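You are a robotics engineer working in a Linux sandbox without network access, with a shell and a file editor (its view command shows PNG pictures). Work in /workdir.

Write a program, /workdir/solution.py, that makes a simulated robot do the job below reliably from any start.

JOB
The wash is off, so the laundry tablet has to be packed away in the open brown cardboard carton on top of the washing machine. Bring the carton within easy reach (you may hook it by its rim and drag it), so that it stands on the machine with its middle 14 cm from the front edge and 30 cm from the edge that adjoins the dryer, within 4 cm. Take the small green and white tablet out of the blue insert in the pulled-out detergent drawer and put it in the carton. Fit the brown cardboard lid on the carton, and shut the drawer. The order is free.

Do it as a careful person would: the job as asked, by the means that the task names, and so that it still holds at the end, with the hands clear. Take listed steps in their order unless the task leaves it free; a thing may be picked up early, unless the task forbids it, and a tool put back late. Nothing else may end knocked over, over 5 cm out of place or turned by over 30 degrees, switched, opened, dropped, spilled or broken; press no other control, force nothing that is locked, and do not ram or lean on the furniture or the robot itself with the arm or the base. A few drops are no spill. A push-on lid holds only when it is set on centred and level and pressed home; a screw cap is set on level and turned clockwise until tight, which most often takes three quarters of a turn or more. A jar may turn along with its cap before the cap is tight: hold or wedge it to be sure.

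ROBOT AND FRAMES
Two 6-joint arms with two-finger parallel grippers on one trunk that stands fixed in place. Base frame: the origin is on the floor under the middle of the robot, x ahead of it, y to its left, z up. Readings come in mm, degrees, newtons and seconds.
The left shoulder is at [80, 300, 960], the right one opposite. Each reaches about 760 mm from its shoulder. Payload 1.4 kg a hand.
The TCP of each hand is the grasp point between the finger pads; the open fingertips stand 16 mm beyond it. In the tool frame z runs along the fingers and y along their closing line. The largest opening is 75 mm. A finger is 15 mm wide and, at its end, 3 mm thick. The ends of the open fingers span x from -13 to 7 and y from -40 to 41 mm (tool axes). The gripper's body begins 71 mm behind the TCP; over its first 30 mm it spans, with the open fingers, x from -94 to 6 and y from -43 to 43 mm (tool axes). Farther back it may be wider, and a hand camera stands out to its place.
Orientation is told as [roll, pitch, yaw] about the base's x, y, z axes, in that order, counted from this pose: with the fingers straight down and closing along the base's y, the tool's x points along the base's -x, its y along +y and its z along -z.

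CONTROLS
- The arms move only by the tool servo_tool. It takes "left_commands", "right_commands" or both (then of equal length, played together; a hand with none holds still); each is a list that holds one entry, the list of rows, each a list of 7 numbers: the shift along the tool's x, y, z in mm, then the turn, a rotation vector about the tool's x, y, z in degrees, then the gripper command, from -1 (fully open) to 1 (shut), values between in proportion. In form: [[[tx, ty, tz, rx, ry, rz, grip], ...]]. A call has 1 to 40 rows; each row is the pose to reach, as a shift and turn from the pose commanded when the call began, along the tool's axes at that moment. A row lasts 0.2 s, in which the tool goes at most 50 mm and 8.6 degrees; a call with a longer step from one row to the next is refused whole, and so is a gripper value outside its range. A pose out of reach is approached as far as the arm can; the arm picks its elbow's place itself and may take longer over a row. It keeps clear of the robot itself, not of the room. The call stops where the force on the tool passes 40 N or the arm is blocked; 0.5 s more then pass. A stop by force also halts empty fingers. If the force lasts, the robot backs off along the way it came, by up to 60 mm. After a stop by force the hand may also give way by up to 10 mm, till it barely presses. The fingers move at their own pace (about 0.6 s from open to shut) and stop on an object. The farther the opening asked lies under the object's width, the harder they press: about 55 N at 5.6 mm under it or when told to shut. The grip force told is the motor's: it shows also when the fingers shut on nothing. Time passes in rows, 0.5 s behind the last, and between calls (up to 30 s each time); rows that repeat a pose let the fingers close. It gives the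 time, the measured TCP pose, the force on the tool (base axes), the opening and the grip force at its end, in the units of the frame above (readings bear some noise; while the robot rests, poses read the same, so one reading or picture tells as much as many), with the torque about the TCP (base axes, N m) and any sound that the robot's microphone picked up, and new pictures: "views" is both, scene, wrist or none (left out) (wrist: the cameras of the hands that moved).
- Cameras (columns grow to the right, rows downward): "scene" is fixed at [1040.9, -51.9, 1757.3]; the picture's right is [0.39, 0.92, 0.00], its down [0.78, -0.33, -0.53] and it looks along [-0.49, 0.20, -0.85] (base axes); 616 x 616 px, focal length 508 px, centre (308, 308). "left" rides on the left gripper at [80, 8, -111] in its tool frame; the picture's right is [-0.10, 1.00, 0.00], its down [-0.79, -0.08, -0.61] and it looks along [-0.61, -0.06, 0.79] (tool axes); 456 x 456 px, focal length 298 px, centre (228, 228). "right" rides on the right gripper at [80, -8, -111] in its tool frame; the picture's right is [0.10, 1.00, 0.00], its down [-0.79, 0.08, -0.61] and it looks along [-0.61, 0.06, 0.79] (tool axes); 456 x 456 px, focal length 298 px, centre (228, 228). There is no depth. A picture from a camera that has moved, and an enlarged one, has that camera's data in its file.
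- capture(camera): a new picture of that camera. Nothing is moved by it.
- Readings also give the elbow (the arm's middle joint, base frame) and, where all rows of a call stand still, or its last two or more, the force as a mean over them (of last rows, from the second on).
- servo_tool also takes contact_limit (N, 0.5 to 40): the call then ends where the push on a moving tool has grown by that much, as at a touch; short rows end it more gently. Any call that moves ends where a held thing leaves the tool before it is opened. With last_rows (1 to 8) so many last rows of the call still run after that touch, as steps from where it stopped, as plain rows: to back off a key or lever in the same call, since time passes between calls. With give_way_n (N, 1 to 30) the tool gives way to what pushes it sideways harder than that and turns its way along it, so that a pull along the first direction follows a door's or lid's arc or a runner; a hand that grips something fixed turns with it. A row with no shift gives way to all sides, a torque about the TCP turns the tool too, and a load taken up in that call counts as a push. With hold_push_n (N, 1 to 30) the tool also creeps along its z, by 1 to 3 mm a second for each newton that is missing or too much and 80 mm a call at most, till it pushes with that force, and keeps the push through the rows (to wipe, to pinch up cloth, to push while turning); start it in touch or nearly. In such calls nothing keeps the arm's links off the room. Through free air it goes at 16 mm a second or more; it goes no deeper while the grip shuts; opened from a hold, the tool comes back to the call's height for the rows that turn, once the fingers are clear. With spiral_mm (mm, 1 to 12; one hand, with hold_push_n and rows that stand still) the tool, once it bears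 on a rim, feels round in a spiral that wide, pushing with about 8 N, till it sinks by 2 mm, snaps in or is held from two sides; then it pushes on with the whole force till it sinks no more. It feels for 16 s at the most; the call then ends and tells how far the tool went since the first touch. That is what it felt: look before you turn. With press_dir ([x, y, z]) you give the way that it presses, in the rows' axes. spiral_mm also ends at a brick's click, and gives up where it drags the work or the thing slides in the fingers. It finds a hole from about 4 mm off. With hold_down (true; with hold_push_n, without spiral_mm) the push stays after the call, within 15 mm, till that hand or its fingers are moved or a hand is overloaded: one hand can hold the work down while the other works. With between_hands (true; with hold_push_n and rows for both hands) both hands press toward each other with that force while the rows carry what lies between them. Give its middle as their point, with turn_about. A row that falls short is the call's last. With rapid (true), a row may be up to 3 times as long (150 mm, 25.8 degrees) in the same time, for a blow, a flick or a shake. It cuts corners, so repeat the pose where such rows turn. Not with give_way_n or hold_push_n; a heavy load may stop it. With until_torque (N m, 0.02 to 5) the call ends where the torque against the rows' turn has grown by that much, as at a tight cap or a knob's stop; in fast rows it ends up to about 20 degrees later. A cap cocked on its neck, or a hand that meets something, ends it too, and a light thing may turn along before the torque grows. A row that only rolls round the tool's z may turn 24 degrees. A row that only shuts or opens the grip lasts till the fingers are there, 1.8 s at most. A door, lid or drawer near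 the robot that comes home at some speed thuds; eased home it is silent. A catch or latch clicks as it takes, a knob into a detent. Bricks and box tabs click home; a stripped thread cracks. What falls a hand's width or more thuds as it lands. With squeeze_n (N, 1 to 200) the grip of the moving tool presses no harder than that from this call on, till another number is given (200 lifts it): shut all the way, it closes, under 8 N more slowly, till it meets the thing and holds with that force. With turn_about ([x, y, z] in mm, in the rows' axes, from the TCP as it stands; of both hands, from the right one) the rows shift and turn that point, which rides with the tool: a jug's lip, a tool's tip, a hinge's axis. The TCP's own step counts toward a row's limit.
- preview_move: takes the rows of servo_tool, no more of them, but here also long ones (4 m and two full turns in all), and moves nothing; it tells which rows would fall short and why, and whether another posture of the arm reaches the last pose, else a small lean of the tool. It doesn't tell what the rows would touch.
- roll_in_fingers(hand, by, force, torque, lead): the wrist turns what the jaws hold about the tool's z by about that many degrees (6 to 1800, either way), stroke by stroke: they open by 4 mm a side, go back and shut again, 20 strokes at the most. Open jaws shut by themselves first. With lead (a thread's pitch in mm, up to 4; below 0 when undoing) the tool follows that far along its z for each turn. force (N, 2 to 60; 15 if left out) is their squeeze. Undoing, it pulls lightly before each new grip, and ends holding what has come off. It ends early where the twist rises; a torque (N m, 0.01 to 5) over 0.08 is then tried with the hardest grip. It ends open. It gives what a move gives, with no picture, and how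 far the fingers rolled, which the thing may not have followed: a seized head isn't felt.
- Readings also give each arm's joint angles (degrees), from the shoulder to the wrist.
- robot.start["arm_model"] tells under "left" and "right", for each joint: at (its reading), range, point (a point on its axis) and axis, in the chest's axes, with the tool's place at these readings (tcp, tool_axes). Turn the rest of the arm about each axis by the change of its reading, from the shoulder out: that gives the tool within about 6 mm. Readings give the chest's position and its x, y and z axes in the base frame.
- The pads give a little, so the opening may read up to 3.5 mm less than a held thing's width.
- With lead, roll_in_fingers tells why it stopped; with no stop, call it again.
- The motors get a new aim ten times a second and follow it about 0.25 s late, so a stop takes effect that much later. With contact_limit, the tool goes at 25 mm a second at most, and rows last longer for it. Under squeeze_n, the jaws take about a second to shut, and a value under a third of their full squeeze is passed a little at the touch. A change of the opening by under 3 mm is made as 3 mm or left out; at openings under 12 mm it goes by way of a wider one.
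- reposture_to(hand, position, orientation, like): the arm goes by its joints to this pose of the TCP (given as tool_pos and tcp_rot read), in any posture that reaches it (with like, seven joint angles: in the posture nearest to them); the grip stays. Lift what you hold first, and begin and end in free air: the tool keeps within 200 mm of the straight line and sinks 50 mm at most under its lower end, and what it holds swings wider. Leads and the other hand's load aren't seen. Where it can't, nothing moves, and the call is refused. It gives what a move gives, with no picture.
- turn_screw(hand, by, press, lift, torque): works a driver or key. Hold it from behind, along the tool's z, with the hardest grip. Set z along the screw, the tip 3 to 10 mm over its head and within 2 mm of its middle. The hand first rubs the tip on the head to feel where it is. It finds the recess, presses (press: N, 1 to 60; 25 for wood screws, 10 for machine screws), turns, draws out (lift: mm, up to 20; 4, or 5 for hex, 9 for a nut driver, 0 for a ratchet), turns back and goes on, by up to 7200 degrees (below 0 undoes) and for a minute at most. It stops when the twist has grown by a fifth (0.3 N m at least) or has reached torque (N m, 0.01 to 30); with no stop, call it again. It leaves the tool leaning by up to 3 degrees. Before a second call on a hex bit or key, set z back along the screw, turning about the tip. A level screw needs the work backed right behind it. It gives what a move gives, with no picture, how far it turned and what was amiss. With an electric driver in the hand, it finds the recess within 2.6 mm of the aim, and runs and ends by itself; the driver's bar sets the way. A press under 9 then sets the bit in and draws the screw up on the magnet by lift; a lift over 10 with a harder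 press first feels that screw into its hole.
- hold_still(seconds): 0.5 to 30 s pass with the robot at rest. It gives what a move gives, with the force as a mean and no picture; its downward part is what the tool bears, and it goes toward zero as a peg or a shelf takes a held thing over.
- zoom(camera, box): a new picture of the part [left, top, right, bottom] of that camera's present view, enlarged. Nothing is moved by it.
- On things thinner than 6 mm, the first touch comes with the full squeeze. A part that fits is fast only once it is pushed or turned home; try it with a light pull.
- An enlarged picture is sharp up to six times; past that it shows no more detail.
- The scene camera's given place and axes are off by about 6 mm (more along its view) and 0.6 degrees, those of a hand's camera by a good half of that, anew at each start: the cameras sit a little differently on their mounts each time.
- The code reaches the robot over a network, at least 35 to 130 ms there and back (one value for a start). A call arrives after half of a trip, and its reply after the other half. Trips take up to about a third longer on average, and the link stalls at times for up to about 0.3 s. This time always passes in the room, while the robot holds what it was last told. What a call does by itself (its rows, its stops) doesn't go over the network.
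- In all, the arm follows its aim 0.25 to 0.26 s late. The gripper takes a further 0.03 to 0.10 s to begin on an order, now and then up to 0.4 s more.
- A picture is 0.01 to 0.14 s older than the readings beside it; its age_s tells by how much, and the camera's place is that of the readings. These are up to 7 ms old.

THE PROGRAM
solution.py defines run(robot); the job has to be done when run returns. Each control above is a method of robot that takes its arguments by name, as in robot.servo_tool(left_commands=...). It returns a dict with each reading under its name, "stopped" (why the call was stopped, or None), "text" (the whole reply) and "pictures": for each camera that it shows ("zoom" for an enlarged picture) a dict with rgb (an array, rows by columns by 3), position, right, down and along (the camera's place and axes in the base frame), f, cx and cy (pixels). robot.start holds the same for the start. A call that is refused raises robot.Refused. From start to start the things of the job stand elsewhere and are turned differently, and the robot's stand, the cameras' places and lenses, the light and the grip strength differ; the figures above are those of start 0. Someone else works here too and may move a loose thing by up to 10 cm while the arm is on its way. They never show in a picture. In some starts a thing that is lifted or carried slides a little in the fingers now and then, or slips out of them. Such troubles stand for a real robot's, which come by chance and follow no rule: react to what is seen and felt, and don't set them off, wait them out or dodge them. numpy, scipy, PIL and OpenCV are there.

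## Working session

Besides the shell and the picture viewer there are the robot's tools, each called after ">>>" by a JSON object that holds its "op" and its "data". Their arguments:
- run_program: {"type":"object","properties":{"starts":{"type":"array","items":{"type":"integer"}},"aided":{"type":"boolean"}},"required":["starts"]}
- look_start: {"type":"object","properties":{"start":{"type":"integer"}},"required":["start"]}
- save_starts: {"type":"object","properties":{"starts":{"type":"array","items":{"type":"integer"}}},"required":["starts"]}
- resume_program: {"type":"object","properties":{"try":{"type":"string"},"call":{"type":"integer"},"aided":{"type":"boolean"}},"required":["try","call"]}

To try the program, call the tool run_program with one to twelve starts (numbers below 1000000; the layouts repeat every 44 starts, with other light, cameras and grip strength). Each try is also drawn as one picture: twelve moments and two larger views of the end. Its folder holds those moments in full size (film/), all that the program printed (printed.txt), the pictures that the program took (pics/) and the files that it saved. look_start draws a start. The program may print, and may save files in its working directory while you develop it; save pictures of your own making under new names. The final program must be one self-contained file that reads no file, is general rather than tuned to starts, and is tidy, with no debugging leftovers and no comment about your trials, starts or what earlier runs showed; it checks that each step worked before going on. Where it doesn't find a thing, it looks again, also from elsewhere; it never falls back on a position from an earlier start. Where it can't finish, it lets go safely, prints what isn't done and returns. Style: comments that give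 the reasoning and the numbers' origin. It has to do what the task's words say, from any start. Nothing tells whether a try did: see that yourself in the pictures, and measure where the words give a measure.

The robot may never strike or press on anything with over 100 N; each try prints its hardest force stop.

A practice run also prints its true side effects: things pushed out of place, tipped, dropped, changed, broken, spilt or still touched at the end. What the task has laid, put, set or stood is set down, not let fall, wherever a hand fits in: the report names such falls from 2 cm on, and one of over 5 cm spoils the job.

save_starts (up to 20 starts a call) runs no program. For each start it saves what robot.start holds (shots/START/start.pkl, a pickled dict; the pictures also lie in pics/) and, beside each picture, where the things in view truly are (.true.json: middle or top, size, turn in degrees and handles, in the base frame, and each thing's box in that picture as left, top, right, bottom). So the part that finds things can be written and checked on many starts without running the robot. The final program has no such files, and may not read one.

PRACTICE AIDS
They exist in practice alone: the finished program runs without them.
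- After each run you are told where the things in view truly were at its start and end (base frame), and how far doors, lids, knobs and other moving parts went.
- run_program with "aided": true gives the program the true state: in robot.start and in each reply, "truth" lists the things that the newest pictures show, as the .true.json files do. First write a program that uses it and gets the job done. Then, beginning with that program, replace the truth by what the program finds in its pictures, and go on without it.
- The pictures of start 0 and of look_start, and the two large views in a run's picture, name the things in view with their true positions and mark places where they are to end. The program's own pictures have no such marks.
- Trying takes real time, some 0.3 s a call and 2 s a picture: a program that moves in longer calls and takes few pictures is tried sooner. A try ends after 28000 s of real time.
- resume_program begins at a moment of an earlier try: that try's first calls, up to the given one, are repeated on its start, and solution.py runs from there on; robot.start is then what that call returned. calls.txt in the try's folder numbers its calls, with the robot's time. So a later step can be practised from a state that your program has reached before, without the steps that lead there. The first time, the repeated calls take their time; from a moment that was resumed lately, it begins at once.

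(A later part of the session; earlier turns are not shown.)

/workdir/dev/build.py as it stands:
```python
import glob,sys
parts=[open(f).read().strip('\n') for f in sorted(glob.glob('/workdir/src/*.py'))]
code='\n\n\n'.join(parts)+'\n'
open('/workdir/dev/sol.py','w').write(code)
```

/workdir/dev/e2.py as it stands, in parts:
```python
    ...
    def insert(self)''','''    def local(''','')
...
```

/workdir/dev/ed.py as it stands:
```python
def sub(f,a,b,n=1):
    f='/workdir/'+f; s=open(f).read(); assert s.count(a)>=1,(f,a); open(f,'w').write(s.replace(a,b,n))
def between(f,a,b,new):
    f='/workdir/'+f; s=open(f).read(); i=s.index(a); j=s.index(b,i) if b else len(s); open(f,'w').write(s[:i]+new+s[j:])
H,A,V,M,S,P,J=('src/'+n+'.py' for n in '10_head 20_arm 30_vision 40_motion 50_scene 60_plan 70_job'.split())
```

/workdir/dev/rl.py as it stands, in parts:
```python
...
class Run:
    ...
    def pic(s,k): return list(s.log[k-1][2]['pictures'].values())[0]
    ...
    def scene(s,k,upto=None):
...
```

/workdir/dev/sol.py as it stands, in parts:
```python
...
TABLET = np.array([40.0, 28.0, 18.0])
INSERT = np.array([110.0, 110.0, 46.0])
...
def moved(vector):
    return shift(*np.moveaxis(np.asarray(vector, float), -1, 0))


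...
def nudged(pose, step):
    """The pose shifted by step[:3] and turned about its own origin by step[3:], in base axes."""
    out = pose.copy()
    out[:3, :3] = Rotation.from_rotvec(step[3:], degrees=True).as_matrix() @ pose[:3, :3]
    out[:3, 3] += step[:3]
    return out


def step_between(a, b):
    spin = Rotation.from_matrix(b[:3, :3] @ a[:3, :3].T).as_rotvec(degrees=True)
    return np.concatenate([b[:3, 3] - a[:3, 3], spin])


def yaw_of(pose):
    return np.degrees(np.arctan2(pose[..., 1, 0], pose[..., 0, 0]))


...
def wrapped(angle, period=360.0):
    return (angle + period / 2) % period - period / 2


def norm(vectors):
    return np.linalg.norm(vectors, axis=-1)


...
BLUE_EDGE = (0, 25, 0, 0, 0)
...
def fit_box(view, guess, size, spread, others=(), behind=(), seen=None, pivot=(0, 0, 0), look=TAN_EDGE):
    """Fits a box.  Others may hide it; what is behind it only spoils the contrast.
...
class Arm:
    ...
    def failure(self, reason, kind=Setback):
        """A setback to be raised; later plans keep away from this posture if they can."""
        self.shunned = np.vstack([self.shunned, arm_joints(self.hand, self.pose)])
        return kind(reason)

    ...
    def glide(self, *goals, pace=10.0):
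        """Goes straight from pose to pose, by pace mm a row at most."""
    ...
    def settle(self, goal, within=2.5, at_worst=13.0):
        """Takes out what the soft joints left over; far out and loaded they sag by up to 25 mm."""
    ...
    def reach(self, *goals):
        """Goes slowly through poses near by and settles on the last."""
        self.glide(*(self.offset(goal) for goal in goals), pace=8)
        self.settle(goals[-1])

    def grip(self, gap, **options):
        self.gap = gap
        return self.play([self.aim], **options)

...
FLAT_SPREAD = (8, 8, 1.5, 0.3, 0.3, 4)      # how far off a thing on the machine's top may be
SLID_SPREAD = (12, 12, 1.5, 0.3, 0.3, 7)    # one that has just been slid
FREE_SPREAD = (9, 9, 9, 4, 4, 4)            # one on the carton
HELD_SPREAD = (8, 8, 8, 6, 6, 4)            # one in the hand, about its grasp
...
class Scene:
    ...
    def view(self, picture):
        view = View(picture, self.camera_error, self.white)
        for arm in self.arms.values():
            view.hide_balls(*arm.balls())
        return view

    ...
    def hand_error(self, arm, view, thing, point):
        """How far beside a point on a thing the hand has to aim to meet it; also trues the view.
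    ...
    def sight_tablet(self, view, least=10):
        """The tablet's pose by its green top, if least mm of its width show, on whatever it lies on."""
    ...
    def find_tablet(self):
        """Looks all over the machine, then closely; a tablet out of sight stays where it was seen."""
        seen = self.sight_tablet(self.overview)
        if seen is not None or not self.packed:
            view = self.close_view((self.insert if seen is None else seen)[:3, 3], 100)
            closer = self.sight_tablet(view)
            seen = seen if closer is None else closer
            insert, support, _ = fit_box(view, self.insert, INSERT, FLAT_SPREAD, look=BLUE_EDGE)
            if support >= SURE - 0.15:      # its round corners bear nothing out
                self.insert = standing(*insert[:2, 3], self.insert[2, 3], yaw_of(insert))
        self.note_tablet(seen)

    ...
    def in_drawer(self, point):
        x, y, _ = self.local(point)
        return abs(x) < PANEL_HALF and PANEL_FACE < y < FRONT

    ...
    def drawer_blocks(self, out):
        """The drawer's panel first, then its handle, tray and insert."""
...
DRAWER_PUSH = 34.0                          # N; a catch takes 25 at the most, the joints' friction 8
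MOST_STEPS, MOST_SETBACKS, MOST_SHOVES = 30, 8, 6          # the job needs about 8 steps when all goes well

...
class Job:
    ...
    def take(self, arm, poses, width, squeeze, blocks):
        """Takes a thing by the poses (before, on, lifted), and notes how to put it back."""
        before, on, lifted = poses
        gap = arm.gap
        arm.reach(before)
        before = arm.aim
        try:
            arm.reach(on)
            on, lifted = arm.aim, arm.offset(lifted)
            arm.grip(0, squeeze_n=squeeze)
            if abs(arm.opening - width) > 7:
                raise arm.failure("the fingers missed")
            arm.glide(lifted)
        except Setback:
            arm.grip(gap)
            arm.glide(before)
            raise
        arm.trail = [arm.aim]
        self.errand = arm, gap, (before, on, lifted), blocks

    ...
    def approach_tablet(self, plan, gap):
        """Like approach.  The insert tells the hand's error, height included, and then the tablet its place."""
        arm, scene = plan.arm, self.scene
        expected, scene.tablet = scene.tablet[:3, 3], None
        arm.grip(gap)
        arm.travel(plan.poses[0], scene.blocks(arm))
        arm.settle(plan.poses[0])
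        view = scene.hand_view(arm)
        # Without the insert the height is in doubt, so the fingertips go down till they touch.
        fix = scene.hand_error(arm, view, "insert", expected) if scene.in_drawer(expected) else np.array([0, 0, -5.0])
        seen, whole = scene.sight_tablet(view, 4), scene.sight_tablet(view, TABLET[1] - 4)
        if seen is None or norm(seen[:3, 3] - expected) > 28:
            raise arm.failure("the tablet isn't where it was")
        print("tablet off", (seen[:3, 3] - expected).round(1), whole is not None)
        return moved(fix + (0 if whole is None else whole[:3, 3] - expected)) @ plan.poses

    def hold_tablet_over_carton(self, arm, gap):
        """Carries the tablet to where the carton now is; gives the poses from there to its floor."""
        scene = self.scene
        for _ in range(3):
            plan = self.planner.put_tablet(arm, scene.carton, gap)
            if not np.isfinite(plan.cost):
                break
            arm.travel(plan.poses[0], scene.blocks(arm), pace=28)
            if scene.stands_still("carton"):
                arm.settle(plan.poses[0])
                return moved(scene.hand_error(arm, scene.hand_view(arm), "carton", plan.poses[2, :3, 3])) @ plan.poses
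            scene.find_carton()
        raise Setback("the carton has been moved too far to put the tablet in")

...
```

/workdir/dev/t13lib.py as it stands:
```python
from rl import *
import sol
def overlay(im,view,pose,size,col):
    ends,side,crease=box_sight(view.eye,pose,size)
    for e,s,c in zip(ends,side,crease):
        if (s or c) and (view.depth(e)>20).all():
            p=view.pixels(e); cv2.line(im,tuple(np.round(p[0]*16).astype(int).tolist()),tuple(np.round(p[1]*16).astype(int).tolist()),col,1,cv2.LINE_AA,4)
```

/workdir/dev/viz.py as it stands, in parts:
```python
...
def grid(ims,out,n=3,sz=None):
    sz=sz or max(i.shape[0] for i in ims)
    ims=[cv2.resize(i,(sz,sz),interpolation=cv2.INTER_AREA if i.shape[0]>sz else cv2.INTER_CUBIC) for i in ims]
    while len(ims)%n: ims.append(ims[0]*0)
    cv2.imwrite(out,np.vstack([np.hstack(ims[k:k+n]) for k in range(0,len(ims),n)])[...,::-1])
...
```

```bash
cd /workdir/dev; for r in 024_start3 024_start14 ; do echo == $r; cat ../runs/$r/printed.txt | cut -c1-250| head -20; sed -n 1,45p ../runs/$r/trace.txt | cut -c1-300; done
```

```text
== 024_start3
[10] C(267,419,8) L(-14,259,73) carton[-0.9, 3.3, 0.0, 0.2] lid[-2.2, 2.3, 0.5, -0.0] tablet[0.7, -1.2, 0.0, -0.9] -> pack_tablet left c12 dip76 0s
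fix insert 0.78 [  5. -24.   2.]
tablet off [-3.8  3.7  0. ] True
Setback: the carton has been moved too far to put the tablet in
[31] C(267,419,8) L(-14,259,73) carton[-1.1, 3.5, 0.0, 0.1] lid[-2.2, 2.3, 0.5, -0.0] tablet[1.3, -1.3, 0.0, 0.1] -> pack_tablet left c16 dip64 0s
fix insert 0.86 [  3. -27.   6.]
tablet off [-2.6  3.9  0. ] True
Setback: the carton has been moved too far to put the tablet in
[53] C(267,419,8) L(-13,258,73) carton[-1.1, 3.5, 0.0, 0.1] lid[-2.0, 2.0, 0.5, 0.0] tablet[1.7, -0.8, 0.0, -0.3] -> pack_tablet left c15 dip82 0s
fix insert 0.8 [ 17. -28.  -6.]
tablet off [-13.3  13.5   0. ] True
Setback: something holds the hand back
[69] C(267,419,8) L(-14,258,73) carton[-1.1, 3.4, 0.0, 0.1] lid[-2.2, 2.3, 0.5, 0.0] tablet[0.8, -1.2, 0.0, 0.4] -> pack_tablet left c16 dip67 0s
fix insert 0.87 [ 11. -39.   7.]
tablet off [-9.1 15.2  0. ] False
Setback: something holds the hand back
[82] C(267,419,8) L(-14,258,73) carton[-1.1, 3.5, 0.0, 0.1] lid[-2.1, 2.2, 0.5, -0.0] tablet[1.6, -1.1, 0.0, -0.2] -> pack_tablet left c21 dip62 0s
fix insert 0.47 [ 10. -24.  13.]
Setback: the tablet isn't where it was
[91] C(267,419,8) L(-14,258,73) carton[-1.1, 3.4, 0.0, 0.1] lid[-2.1, 2.2, 0.5, -0.0] tablet[1.6, -1.2, 0.0, -0.1] -> pack_tablet left c23 dip77 0s
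1 get_bearings.glide.play l x3 t1.2 [318.6, 297.7, 941.3] [-0.2, -14.0, -0.6] F[5.6, -0.4, 1.5] gap 75.0 0.1  
2 get_bearings.glide.play r x4 t2.5 [406.6, -298.6, 960.0] [0.3, -13.5, 0.3] F[4.0, 0.2, 0.5] gap 75.0 0.0  
3 get_bearings.locate.wide_view 
4 get_bearings.stand_back.travel.play l x6 t5.9 [271.2, 298.7, 1084.9] [-0.1, -34.6, -0.2] F[1.1, 1.0, -0.5] gap 75.0 0.1  
5 get_bearings.stand_back.travel.play r x5 t7.5 [304.7, -299.6, 1014.9] [0.1, -14.9, 0.3] F[2.6, -0.9, 1.4] gap 75.0 0.0  
6 get_bearings.locate.wide_view 
7 survey.wide_view 
8 survey.measure_apart.measure.close_view 
9 survey.measure_apart.measure.close_view 
10 find_tablet.close_view 
11 pack_tablet.approach_tablet.grip.play l x1 t10.8 [271.3, 299.2, 1084.9] [0.1, -34.6, -0.2] F[-0.4, 0.9, -1.6] gap 60.0 0.0  
12 pack_tablet.approach_tablet.travel.play l x21 t15.6 [396.1, -58.8, 834.5] [-0.6, -14.6, -13.0] F[0.2, 0.0, 1.9] gap 60.0 0.0  
13 pack_tablet.approach_tablet.settle.glide.play l x1 t16.3 [394.8, -56.2, 825.3] [0.1, -13.6, -13.0] F[-1.9, 2.3, 1.2] gap 60.0 0.1  
14 pack_tablet.approach_tablet.hand_view 
15 pack_tablet.take.reach.glide.play l x6 t18.4 [402.3, -77.8, 791.0] [-0.1, -14.1, -12.4] F[-7.5, 10.7, 0.6] gap 60.0 0.1  
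16 pack_tablet.take.reach.glide.play l x4 t19.7 [405.6, -80.7, 774.2] [-0.3, -14.5, -12.7] F[-0.4, 0.2, 3.5] gap 59.7 0.0   tablet ([404.0, -59.0, 754.0], -90.0, 0)
17 pack_tablet.take.reach.settle.glide.play l x1 t20.5 [406.0, -80.5, 772.5] [0.1, -14.7, -12.6] F[0.6, 0.7, 5.5] gap 59.7 0.0  
18 pack_tablet.take.reach.settle.glide.play l x1 t21.2 [407.0, -79.6, 769.7] [-0.2, -14.6, -12.5] F[2.4, -2.5, 6.6] gap 59.7 0.0  
19 pack_tablet.take.reach.settle.glide.play l x1 t22.2 [407.0, -79.1, 768.5] [-0.1, -14.6, -12.5] F[-6.7, 10.0, 7.8] gap 59.7 0.0  
20 pack_tablet.take.grip.play l x1 t24.1 [406.5, -83.6, 768.2] [-1.1, -14.7, -12.8] F[-3.1, 3.3, 6.1] gap 40.5 17.5   tablet ([401.0, -64.0, 754.0], -94.0, 0)
21 pack_tablet.take.glide.play l x7 t26.1 [385.4, -69.3, 791.3] [1.7, -10.8, -14.1] F[0.3, 0.9, -2.3] gap 40.5 15.7   tablet ([378.0, -50.0, 777.0], -95.0, 5)
22 stand_back.end_errand.glide.play l x2 t27.1 [385.4, -69.3, 791.2] [1.7, -10.8, -14.1] F[0.3, 0.2, -2.5] gap 40.5 16.4  
23 stand_back.end_errand.travel.play l x1 t27.8 [385.4, -69.3, 791.2] [1.7, -10.8, -14.1] F[0.7, 0.2, -2.9] gap 40.5 16.5  
24 stand_back.end_errand.glide.play l x7 t29.8 [394.5, -76.8, 767.4] [0.6, -12.3, -13.8] F[-7.1, 6.1, 8.1] gap 40.5 16.1   tablet ([386.0, -58.0, 755.0], -95.0, 2)
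25 stand_back.end_errand.grip.play l x1 t30.7 [396.0, -74.0, 767.8] [0.7, -12.3, -13.6] F[-5.4, 7.9, 8.6] gap 60.0 0.1   tablet ([387.0, -63.0, 754.0], -96.0, 0)
26 stand_back.end_errand.glide.play l x5 t32.3 [398.6, -73.7, 776.9] [1.1, -12.8, -12.8] F[-0.7, 1.6, -2.9] gap 60.3 0.1  
27 stand_back.travel.play l x21 t37.0 [271.7, 300.1, 1089.8] [0.1, -35.3, 0.1] F[0.2, -1.5, 0.6] gap 60.3 0.2   tablet ([387.0, -60.0, 754.0], -94.0, 0)
28 survey.wide_view 
29 survey.measure_apart.measure.close_view 
30 survey.measure_apart.measure.close_view 
31 find_tablet.close_view 
32 pack_tablet.approach_tablet.grip.play l x1 t38.8 [271.7, 300.1, 1089.7] [0.1, -35.3, 0.1] F[0.6, -1.9, 1.2] gap 60.3 0.1  
33 pack_tablet.approach_tablet.travel.play l x20 t43.4 [374.8, -55.1, 830.0] [-0.5, -26.5, -27.7] F[-0.1, 0.3, 2.1] gap 60.3 0.1  
34 pack_tablet.approach_tablet.settle.glide.play l x1 t44.1 [374.6, -53.3, 825.5] [0.1, -26.4, -27.8] F[-1.4, 2.3, 2.3] gap 60.3 0.0  
35 pack_tablet.approach_tablet.hand_view 
36 pack_tablet.take.reach.glide.play l x6 t46.2 [378.6, -76.8, 790.7] [0.3, -25.5, -28.3] F[-5.3, 7.8, 2.5] gap 60.3 0.0  
37 pack_tablet.take.reach.settle.glide.play l x1 t47.0 [381.9, -81.4, 792.8] [0.0, -25.9, -27.7] F[-4.1, 6.3, 0.6] gap 60.3 0.1  
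38 pack_tablet.take.reach.glide.play l x4 t48.3 [384.4, -84.9, 777.6] [-0.3, -26.4, -27.6] F[-3.0, 4.0, 4.6] gap 60.3 0.0   tablet ([388.0, -64.0, 754.0], -93.0, 0)
39 pack_tablet.take.reach.settle.glide.play l x1 t49.1 [385.4, -84.3, 776.6] [-0.2, -26.4, -27.5] F[-6.2, 9.8, 7.4] gap 60.0 0.0  
40 pack_tablet.take.reach.settle.glide.play l x1 t49.8 [385.5, -83.9, 775.6] [0.1, -26.2, -28.1] F[-6.7, 9.7, 9.9] gap 60.0 0.1  
41 pack_tablet.take.reach.settle.glide.play l x1 t50.6 [387.1, -83.1, 772.8] [0.1, -26.2, -28.0] F[-5.7, 7.3, 10.3] gap 60.0 0.1  
42 pack_tablet.take.grip.play l x1 t52.8 [390.7, -90.0, 771.3] [-0.8, -27.2, -27.7] F[0.6, 0.5, 10.0] gap 44.4 16.9   tablet ([391.0, -69.0, 754.0], -94.0, 0)
43 pack_tablet.take.glide.play l x6 t54.6 [373.0, -73.1, 794.8] [0.4, -24.4, -28.3] F[4.1, -3.9, -1.3] gap 44.4 16.7   tablet ([372.0, -52.0, 776.0], -94.0, 3)
44 stand_back.end_errand.glide.play l x2 t55.5 [373.0, -73.1, 794.7] [0.4, -24.4, -28.3] F[3.2, -4.4, -2.4] gap 44.4 16.8  
45 stand_back.end_errand.travel.play l x1 t56.3 [373.0, -73.1, 794.7] [0.4, -24.4, -28.3] F[2.9, -2.9, -1.5] gap 44.4 16.7  
== 024_start14
[10] C(253,288,-23) L(14,232,-64) carton[-0.0, -1.3, 0.0, 0.2] lid[1.9, 2.8, 0.5, -0.0] tablet[1.9, 4.3, 0.0, -0.0] -> slide_lid right c14 dip40 to (-20,170,-64) 0s
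fix lid 0.87 [-2.  2.  2.]
Setback: the finger has slipped on the lid
[28] C(253,288,-23) L(13,232,-64) carton[-0.1, -1.4, 0.0, 0.2] lid[1.6, 3.0, 0.5, -0.0] tablet[1.9, 4.3, 0.0, -0.0] -> slide_lid right c14 dip40 to (-20,170,-64) 0s
fix lid 0.96 [-4.  0. -0.]
[51] C(253,288,-23) L(-15,172,-72) carton[-0.1, -1.5, 0.0, 0.2] lid[2.3, 3.5, 0.5, 0.5] tablet[1.9, 4.3, 0.0, 0.0] -> pack_tablet right c20 dip46 0s
fix insert 0.86 [-2.  8.  3.]
Setback: the tablet isn't where it was
[61] C(253,288,-23) L(-15,172,-72) carton[-0.1, -1.5, 0.0, 0.2] lid[2.3, 3.6, 0.5, 0.5] tablet[2.0, 4.3, 0.0, -0.0] -> pack_tablet right c22 dip52 0s
fix insert 0.82 [-2.  8.  3.]
tablet off [1.5 0.9 0. ] False
Setback: the carton has been moved too far to put the tablet in
[81] C(253,288,-23) L(-15,172,-72) carton[-0.1, -1.4, 0.0, 0.2] lid[2.3, 3.6, 0.5, 0.5] tablet[1.9, 3.9, 0.0, 0.1] -> pack_tablet right c26 dip52 0s
fix insert 0.89 [-3.  7.  3.]
tablet off [2.2 0.8 0. ] False
Setback: the carton has been moved too far to put the tablet in
Setback: no way is found to bring tablet and carton together
Setback: no way is found to bring tablet and carton together
Setback: no way is found to bring tablet and carton together
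Setback: no way is found to bring tablet and carton together
1 get_bearings.glide.play l x4 t1.4 [403.1, 297.2, 959.4] [0.4, -12.9, -0.9] F[6.1, 0.0, 0.1] gap 75.1 0.0  
2 get_bearings.glide.play r x3 t2.8 [317.2, -300.3, 939.5] [-0.5, -13.8, 0.6] F[5.4, 0.2, 1.7] gap 75.1 0.0  
3 get_bearings.locate.wide_view 
4 get_bearings.stand_back.travel.play l x5 t6.5 [304.9, 300.5, 1013.9] [0.1, -15.4, -0.2] F[2.7, 0.5, 1.4] gap 75.1 0.0  
5 get_bearings.stand_back.travel.play r x6 t8.3 [272.4, -299.8, 1083.7] [-0.2, -34.7, 0.3] F[-0.4, -0.2, -3.2] gap 75.1 0.0  
6 get_bearings.locate.wide_view 
7 survey.wide_view 
8 survey.measure_apart.measure.close_view 
9 survey.measure_apart.measure.close_view 
10 find_tablet.close_view 
11 slide_lid.pressing.visit.approach.grip.play r x1 t12.2 [271.7, -299.3, 1084.2] [-0.1, -34.7, 0.2] F[1.0, 1.6, -1.0] gap 0.0 42.9  
12 slide_lid.pressing.visit.approach.travel.play r x16 t16.0 [684.1, -155.9, 927.7] [-0.2, -49.7, 16.3] F[-8.5, -1.0, -1.2] gap 0.0 42.6  
13 slide_lid.pressing.visit.approach.stands_still.measure.close_view 
14 slide_lid.pressing.visit.approach.settle.glide.play r x1 t16.9 [687.0, -153.5, 927.2] [-0.3, -50.1, 16.4] F[-10.3, -2.0, -1.2] gap 0.0 43.3  
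15 slide_lid.pressing.visit.approach.hand_view 
16 slide_lid.pressing.reach.glide.play r x4 t18.7 [685.9, -149.6, 903.5] [-0.1, -50.4, 16.7] F[6.6, 0.3, 2.3] gap 0.0 43.5  
17 slide_lid.pressing.reach.settle.glide.play r x1 t19.6 [684.0, -150.4, 896.4] [0.1, -49.9, 16.3] F[-5.5, -1.9, -0.4] gap 0.0 42.7  
18 slide_lid.pressing.reach.settle.glide.play r x1 t20.4 [683.2, -150.5, 895.9] [0.1, -49.7, 16.3] F[-5.1, -0.2, -1.2] gap 0.0 43.5  
19 slide_lid.pressing.reach.settle.glide.play r x1 t21.1 [682.7, -150.3, 896.9] [0.3, -49.5, 16.3] F[-9.4, -1.9, -1.4] gap 0.0 43.2  
20 slide_lid.pressing.glide.play r x4 t22.5 [691.5, -148.8, 893.0] [-0.1, -52.8, 16.6] F[5.1, 0.9, 3.1] gap 0.0 43.5   lid ([742.0, -141.0, 862.0], 161.0, 0)
21 slide_lid.glide.play r x11 t25.3 [672.8, -80.4, 893.1] [0.4, -53.5, 16.4] F[-5.8, -3.4, -0.2] gap 0.0 43.5  
22 slide_lid.follow_lid.measure.close_view 
23 slide_lid.pressing.visit.glide.play r x4 t26.8 [663.7, -83.1, 914.3] [0.0, -49.6, 16.7] F[2.9, -0.7, -1.8] gap 0.0 43.2  
24 stand_back.travel.play r x16 t30.8 [272.9, -300.5, 1090.9] [-0.1, -35.3, -0.1] F[1.5, 2.0, 4.8] gap 0.0 43.1  
25 survey.wide_view 
26 survey.measure_apart.measure.close_view 
27 survey.measure_apart.measure.close_view 
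28 find_tablet.close_view 
29 slide_lid.pressing.visit.approach.grip.play r x1 t32.5 [272.8, -300.4, 1090.7] [-0.1, -35.2, -0.1] F[0.8, 1.0, 1.4] gap 0.0 43.1  
30 slide_lid.pressing.visit.approach.travel.play r x16 t36.3 [692.9, -132.6, 930.0] [-50.0, -0.2, 107.8] F[-7.0, -2.6, -1.8] gap 0.0 43.9  
31 slide_lid.pressing.visit.approach.stands_still.measure.close_view 
32 slide_lid.pressing.visit.approach.settle.glide.play r x1 t37.2 [694.7, -128.6, 925.6] [-50.1, -0.1, 108.2] F[-9.7, -3.6, -1.2] gap 0.0 42.7  
33 slide_lid.pressing.visit.approach.hand_view 
34 slide_lid.pressing.reach.glide.play r x4 t38.8 [694.8, -127.6, 905.3] [-50.8, 0.0, 108.3] F[1.3, -0.3, 2.0] gap 0.0 43.4  
35 slide_lid.pressing.reach.settle.glide.play r x1 t39.6 [691.4, -128.0, 898.7] [-50.0, 0.1, 108.3] F[3.0, 0.8, 2.1] gap 0.0 42.7  
36 slide_lid.pressing.glide.play r x5 t41.2 [699.8, -125.2, 889.6] [-53.5, 0.3, 108.3] F[-2.8, -1.5, 3.2] gap 0.0 43.0   lid ([743.0, -141.0, 862.0], 161.0, 0)
37 slide_lid.glide.play r x11 t44.0 [683.5, -64.3, 890.0] [-54.2, 0.8, 107.4] F[-3.8, -3.7, 3.1] gap 0.0 42.4   lid ([729.0, -99.0, 862.0], 153.0, 0)
38 slide_lid.follow_lid.measure.close_view 
39 slide_lid.glide.play r x3 t45.3 [672.3, -42.0, 890.1] [-54.2, 0.6, 107.4] F[-2.3, -2.4, 2.8] gap 0.0 43.6   lid ([720.0, -81.0, 862.0], 153.0, 0)
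40 slide_lid.follow_lid.measure.close_view 
41 slide_lid.glide.play r x1 t46.2 [672.2, -37.9, 890.0] [-54.1, 0.8, 107.2] F[-6.0, -4.3, 1.3] gap 0.0 42.8   lid ([720.0, -80.0, 862.0], 153.0, 0)
42 slide_lid.follow_lid.measure.close_view 
43 slide_lid.glide.play r x1 t47.1 [672.9, -32.2, 890.0] [-54.0, 0.8, 107.1] F[-7.5, -5.5, 3.5] gap 0.0 43.1   lid ([720.0, -79.0, 862.0], 153.0, 0)
44 slide_lid.follow_lid.measure.close_view 
45 slide_lid.pressing.glide.play r x1 t48.0 [674.6, -34.8, 890.4] [-54.0, 0.8, 107.0] F[4.9, 3.2, 4.0] gap 0.0 42.6  
```

```bash
cd /workdir/dev; cat > t15.py <<'EOF'
from rl import *
from t13lib import overlay
ims=[]
for name in sys.argv[1:]:
    r=Run(name); last=None
    for k,(n,_,x) in enumerate(r.log,1):
        for t in x.get('truth') or []:
            if t['name']=='detergent insert' and (t['centre'],t['yaw'])!=last: last=(t['centre'],t['yaw'])
        if 'find_tablet' in r.lines[k-1] and k<120:
            sc=r.scene(k) if k<12 else sc; view=sc.view(r.pic(k)); view.cover[:]=1e6
            out=[]
            for spread,others in ((FLAT_SPREAD,[]),((8,8,0.3,0.1,0.1,4),[]),((8,8,0.3,0.1,0.1,4),sc.drawer_blocks(170)[:1])):
                p,sup,sh=fit_box(view,sc.insert,INSERT,spread,others,look=BLUE_EDGE)
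                out.append(f"{sup:.2f} {sh:.2f} {(p[:3,3]-last[0]).round(1)} {wrapped(yaw_of(p)-last[1],90):.1f}")
            print(name,k,(sc.insert[:3,3]-last[0]).round(),*out,sep=' | ')
            im=r.pic(k)['rgb'].copy(); overlay(im,view,p,INSERT,(0,255,0)); ims.append(im)
viz.grid(ims[::2][:8],'/tmp/p.png',n=4,sz=400)
EOF
export OMP_NUM_THREADS=1; python3 build.py; python3 t15.py 024_start3 024_start14 024_start38 024_start13
```

```text
024_start3 | 10 | [-1.  1.  2.] | 0.71 1.00 [-3.9  2.9 -2.7] 0.0 | 0.66 1.00 [-1.4  0.   1.4] 0.1 | 0.81 0.61 [-1.2 -0.8  1.7] 0.1
024_start3 | 31 | [ 6. -1.  2.] | 0.70 1.00 [-3.2  2.1 -2.1] 0.5 | 0.64 1.00 [-0.8 -1.1  1.7] 0.5 | 0.88 0.61 [-0.8 -1.   1.6] 0.4
024_start3 | 53 | [-2. 11.  2.] | 0.61 0.93 [-2.8 11.5 -1. ] 1.0 | 0.53 0.93 [-1.2 10.2  1.8] 1.1 | 0.95 0.54 [-1.6 -0.9  1.6] 0.3
024_start3 | 69 | [-2. 11.  2.] | 0.59 0.93 [-3.1 11.8 -1.4] 1.0 | 0.50 0.93 [-1.1 10.1  1.8] 1.0 | 0.95 0.54 [-1.5 -0.9  1.6] 0.3
024_start3 | 82 | [-7. 13.  2.] | 0.58 0.93 [-3.5 14.6 -1.6] -0.2 | 0.51 0.93 [-1.7 12.3  1.7] -0.0 | 0.91 0.54 [-1.7 -0.7  1.7] 0.2
024_start3 | 91 | [-7. 13.  2.] | 0.58 0.93 [-3.5 14.6 -1.6] -0.2 | 0.51 0.93 [-1.7 12.3  1.7] -0.0 | 0.91 0.54 [-1.7 -0.7  1.7] 0.2
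024_start3 | 112 | [ 4. -3.  2.] | 0.74 0.82 [-3.   2.3 -1.8] -0.2 | 0.66 0.82 [-0.6 -1.1  1.9] -1.3 | 0.92 0.43 [-0.3 -0.6  1.7] -0.2
024_start14 | 10 | [-5. -3.  2.] | 0.88 1.00 [-2.   1.6 -2.5] 0.2 | 0.78 1.00 [0.5 3.3 1.5] -0.4 | 0.78 1.00 [0.5 3.3 1.5] -0.4
024_start14 | 28 | [-5. -3.  2.] | 0.87 1.00 [-2.   1.7 -2.5] 0.2 | 0.76 1.00 [0.6 3.3 1.6] -0.3 | 0.76 1.00 [0.6 3.3 1.6] -0.3
024_start14 | 51 | [-5. -3.  2.] | 0.76 1.00 [-0.2  2.5 -0. ] 0.1 | 0.74 1.00 [0.8 3.2 1.7] 0.1 | 0.74 1.00 [0.8 3.2 1.7] 0.1
024_start14 | 61 | [-5. -3.  2.] | 0.75 1.00 [-0.3  2.5 -0.1] -0.0 | 0.74 1.00 [0.8 3.2 1.7] 0.1 | 0.74 1.00 [0.8 3.2 1.7] 0.1
024_start14 | 81 | [-5. -3.  2.] | 0.76 1.00 [-0.   2.6  0.2] 0.1 | 0.73 1.00 [0.9 3.2 1.7] 0.1 | 0.73 1.00 [0.9 3.2 1.7] 0.1
024_start14 | 104 | [-6. -4.  2.] | 0.75 1.00 [-0.1  2.8 -0.1] 0.4 | 0.75 1.00 [1.  3.5 1.6] 0.5 | 0.75 1.00 [1.  3.5 1.6] 0.5
024_start14 | 108 | [-6. -4.  2.] | 0.77 1.00 [-0.2  2.7 -0.3] 0.5 | 0.76 1.00 [0.9 3.5 1.5] 0.4 | 0.76 1.00 [0.9 3.5 1.5] 0.4
024_start14 | 112 | [-6. -4.  2.] | 0.76 1.00 [-0.1  2.8 -0.2] 0.5 | 0.74 1.00 [0.9 3.5 1.5] 0.5 | 0.74 1.00 [0.9 3.5 1.5] 0.5
024_start14 | 116 | [-6. -4.  2.] | 0.75 1.00 [-0.1  2.7 -0.2] 0.5 | 0.75 1.00 [1.  3.4 1.6] 0.6 | 0.75 1.00 [1.  3.4 1.6] 0.6
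024_start38 | 10 | [2. 1. 2.] | 0.63 1.00 [ 2.6 -0.9  3.2] -0.2 | 0.64 1.00 [ 1.  -0.7  2.1] -0.1 | 0.68 0.93 [ 1.  -0.7  2.1] -0.1
024_start38 | 31 | [2. 1. 2.] | 0.62 1.00 [ 2.  -0.8  2.8] -0.2 | 0.62 1.00 [ 1.1 -0.8  2.1] -0.1 | 0.67 0.93 [ 1.1 -0.8  2.1] -0.1
024_start38 | 51 | [2. 1. 2.] | 0.63 1.00 [ 2.7 -1.   3.3] -0.2 | 0.64 1.00 [ 1.3 -0.8  2.2] -0.1 | 0.68 0.93 [ 1.3 -0.8  2.2] -0.1
024_start38 | 71 | [ 2. -5.  2.] | 0.75 1.00 [-4.4  1.8 -2.6] -0.1 | 0.70 1.00 [0.4 0.7 1.4] -0.1 | 0.73 0.93 [0.4 0.7 1.4] -0.1
024_start38 | 92 | [  2. -12.   2.] | 0.80 1.00 [-4.1  1.4 -2.2] 0.0 | 0.73 1.00 [0.4 0.5 1.5] -0.0 | 0.72 0.93 [0.6 0.8 1.6] -1.0
024_start38 | 111 | [  1. -15.   2.] | 0.81 1.00 [-4.3  1.8 -2.3] 0.1 | 0.70 1.00 [0.6 0.6 1.6] 0.2 | 0.69 0.93 [ 1.1 -0.2  2. ] 0.2
024_start13 | 10 | [ 1. -0.  2.] | 0.89 1.00 [-0.6 -1.1  0.2] -0.2 | 0.88 1.00 [ 0.4 -1.1  1.7] -0.2 | 0.88 1.00 [ 0.4 -1.1  1.7] -0.2
024_start13 | 18 | [ 1. -0.  2.] | 0.89 1.00 [-0.6 -1.1  0.2] -0.2 | 0.87 1.00 [ 0.4 -1.1  1.6] -0.2 | 0.87 1.00 [ 0.4 -1.1  1.6] -0.2
024_start13 | 40 | [ 1. -0.  2.] | 0.88 1.00 [-0.5 -1.1  0.3] -0.2 | 0.87 1.00 [ 0.4 -1.1  1.6] -0.2 | 0.87 1.00 [ 0.4 -1.1  1.6] -0.2
024_start13 | 61 | [ 1. -0.  2.] | 0.89 1.00 [-0.6 -1.1  0.2] -0.2 | 0.88 1.00 [ 0.4 -1.1  1.6] -0.2 | 0.88 1.00 [ 0.4 -1.1  1.6] -0.2
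024_start13 | 70 | [ 1. -0.  2.] | 0.89 1.00 [-0.4 -1.1  0.4] -0.2 | 0.88 1.00 [ 0.5 -1.1  1.7] -0.1 | 0.88 1.00 [ 0.5 -1.1  1.7] -0.1
024_start13 | 91 | [-6. -1.  2.] | 0.90 1.00 [-0.2 -0.6  0. ] 0.0 | 0.89 1.00 [ 0.9 -0.6  1.6] 0.1 | 0.89 1.00 [ 0.9 -0.6  1.6] 0.1
024_start13 | 113 | [-10.   2.   2.] | 0.90 1.00 [-3.9  6.4  0.3] -1.0 | 0.90 1.00 [-3.   6.4  1.7] -0.9 | 0.90 1.00 [-3.   6.4  1.7] -0.9
```

```bash
cd /workdir/dev; cat > e1.py <<'EOF'
from ed import *
sub(S,'''            insert, support, _ = fit_box(view, self.insert, INSERT, FLAT_SPREAD, look=BLUE_EDGE)
''','''            insert, support, _ = fit_box(view, self.insert, INSERT, INSERT_SPREAD, self.drawer_blocks(self.drawer_out)[:1],
                                         look=BLUE_EDGE)
''')
sub(S,'''FREE_SPREAD = (9''','''INSERT_SPREAD = (8, 8, 0.3, 0.1, 0.1, 4)    # the insert, which lies loose in the drawer
FREE_SPREAD = (9''')
between(J,'        # Without the insert the height is in doubt','    def hold_tablet_over_carton','''        # Without the insert the height is in doubt, so the fingertips go down till they touch.
        in_insert = scene.in_drawer(expected)
        fix = scene.hand_error(arm, view, "insert", expected) if in_insert else np.array([0, 0, -5.0])
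        # From a flat hand the insert's wall hides the tablet, in part or wholly.
        seen, whole = scene.sight_tablet(view, 4), scene.sight_tablet(view, TABLET[1] - 4)
        if not in_insert if seen is None else norm(seen[:3, 3] - expected) > 28:
            raise arm.failure("the tablet isn't where it was")
        print("tablet off", None if seen is None else (seen[:3, 3] - expected).round(1), whole is not None)
        return moved(fix + (0 if whole is None else whole[:3, 3] - expected)) @ plan.poses

''')
between(J,'''        arm.reach(before)
        before = arm.aim
''','''        except Setback:
            arm.grip(gap)
            arm.glide(before)''','''        arm.reach(before)
        before = arm.aim                    # noted in free air, since a touch spoils the command's lead
        try:
            arm.reach(on)
            on = arm.aim
            arm.grip(0, squeeze_n=squeeze)
            if abs(arm.opening - width) > 7:
                raise arm.failure("the fingers missed")
            arm.glide(nudged(lifted, step_between(poses[0], before)))
            arm.settle(lifted, within=8, at_worst=25)
''')
sub(J,'self.errand = arm, gap, (before, on, lifted), blocks','self.errand = arm, gap, (before, on, arm.aim), blocks')
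sub(J,'MOST_STEPS, MOST_SETBACKS, MOST_SHOVES = 30, 8, 6 ','MOST_STEPS, MOST_SETBACKS, MOST_SHOVES = 30, 7, 6 ')
EOF
python3 e1.py; python3 build.py; sed -n '/def take/,/def end_errand/p' sol.py
```

```text
    def take(self, arm, poses, width, squeeze, blocks):
        """Takes a thing by the poses (before, on, lifted), and notes how to put it back."""
        before, on, lifted = poses
        gap = arm.gap
        arm.reach(before)
        before = arm.aim                    # noted in free air, since a touch spoils the command's lead
        try:
            arm.reach(on)
            on = arm.aim
            arm.grip(0, squeeze_n=squeeze)
            if abs(arm.opening - width) > 7:
                raise arm.failure("the fingers missed")
            arm.glide(nudged(lifted, step_between(poses[0], before)))
            arm.settle(lifted, within=8, at_worst=25)
        except Setback:
            arm.grip(gap)
            arm.glide(before)
            raise
        arm.trail = [arm.aim]
        self.errand = arm, gap, (before, on, arm.aim), blocks

    def end_errand(self, done=True):
```

```bash
cd /workdir/dev; cat > e1.py <<'EOF'
from ed import *
sub(J,'arm.settle(lifted, within=8, at_worst=25)','arm.settle(lifted, within=8, at_worst=np.inf)')
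EOF
python3 e1.py; python3 build.py; cat ../solution.py
```

```text
import sys; sys.path.insert(0,'/workdir/dev'); from wrap import run
```

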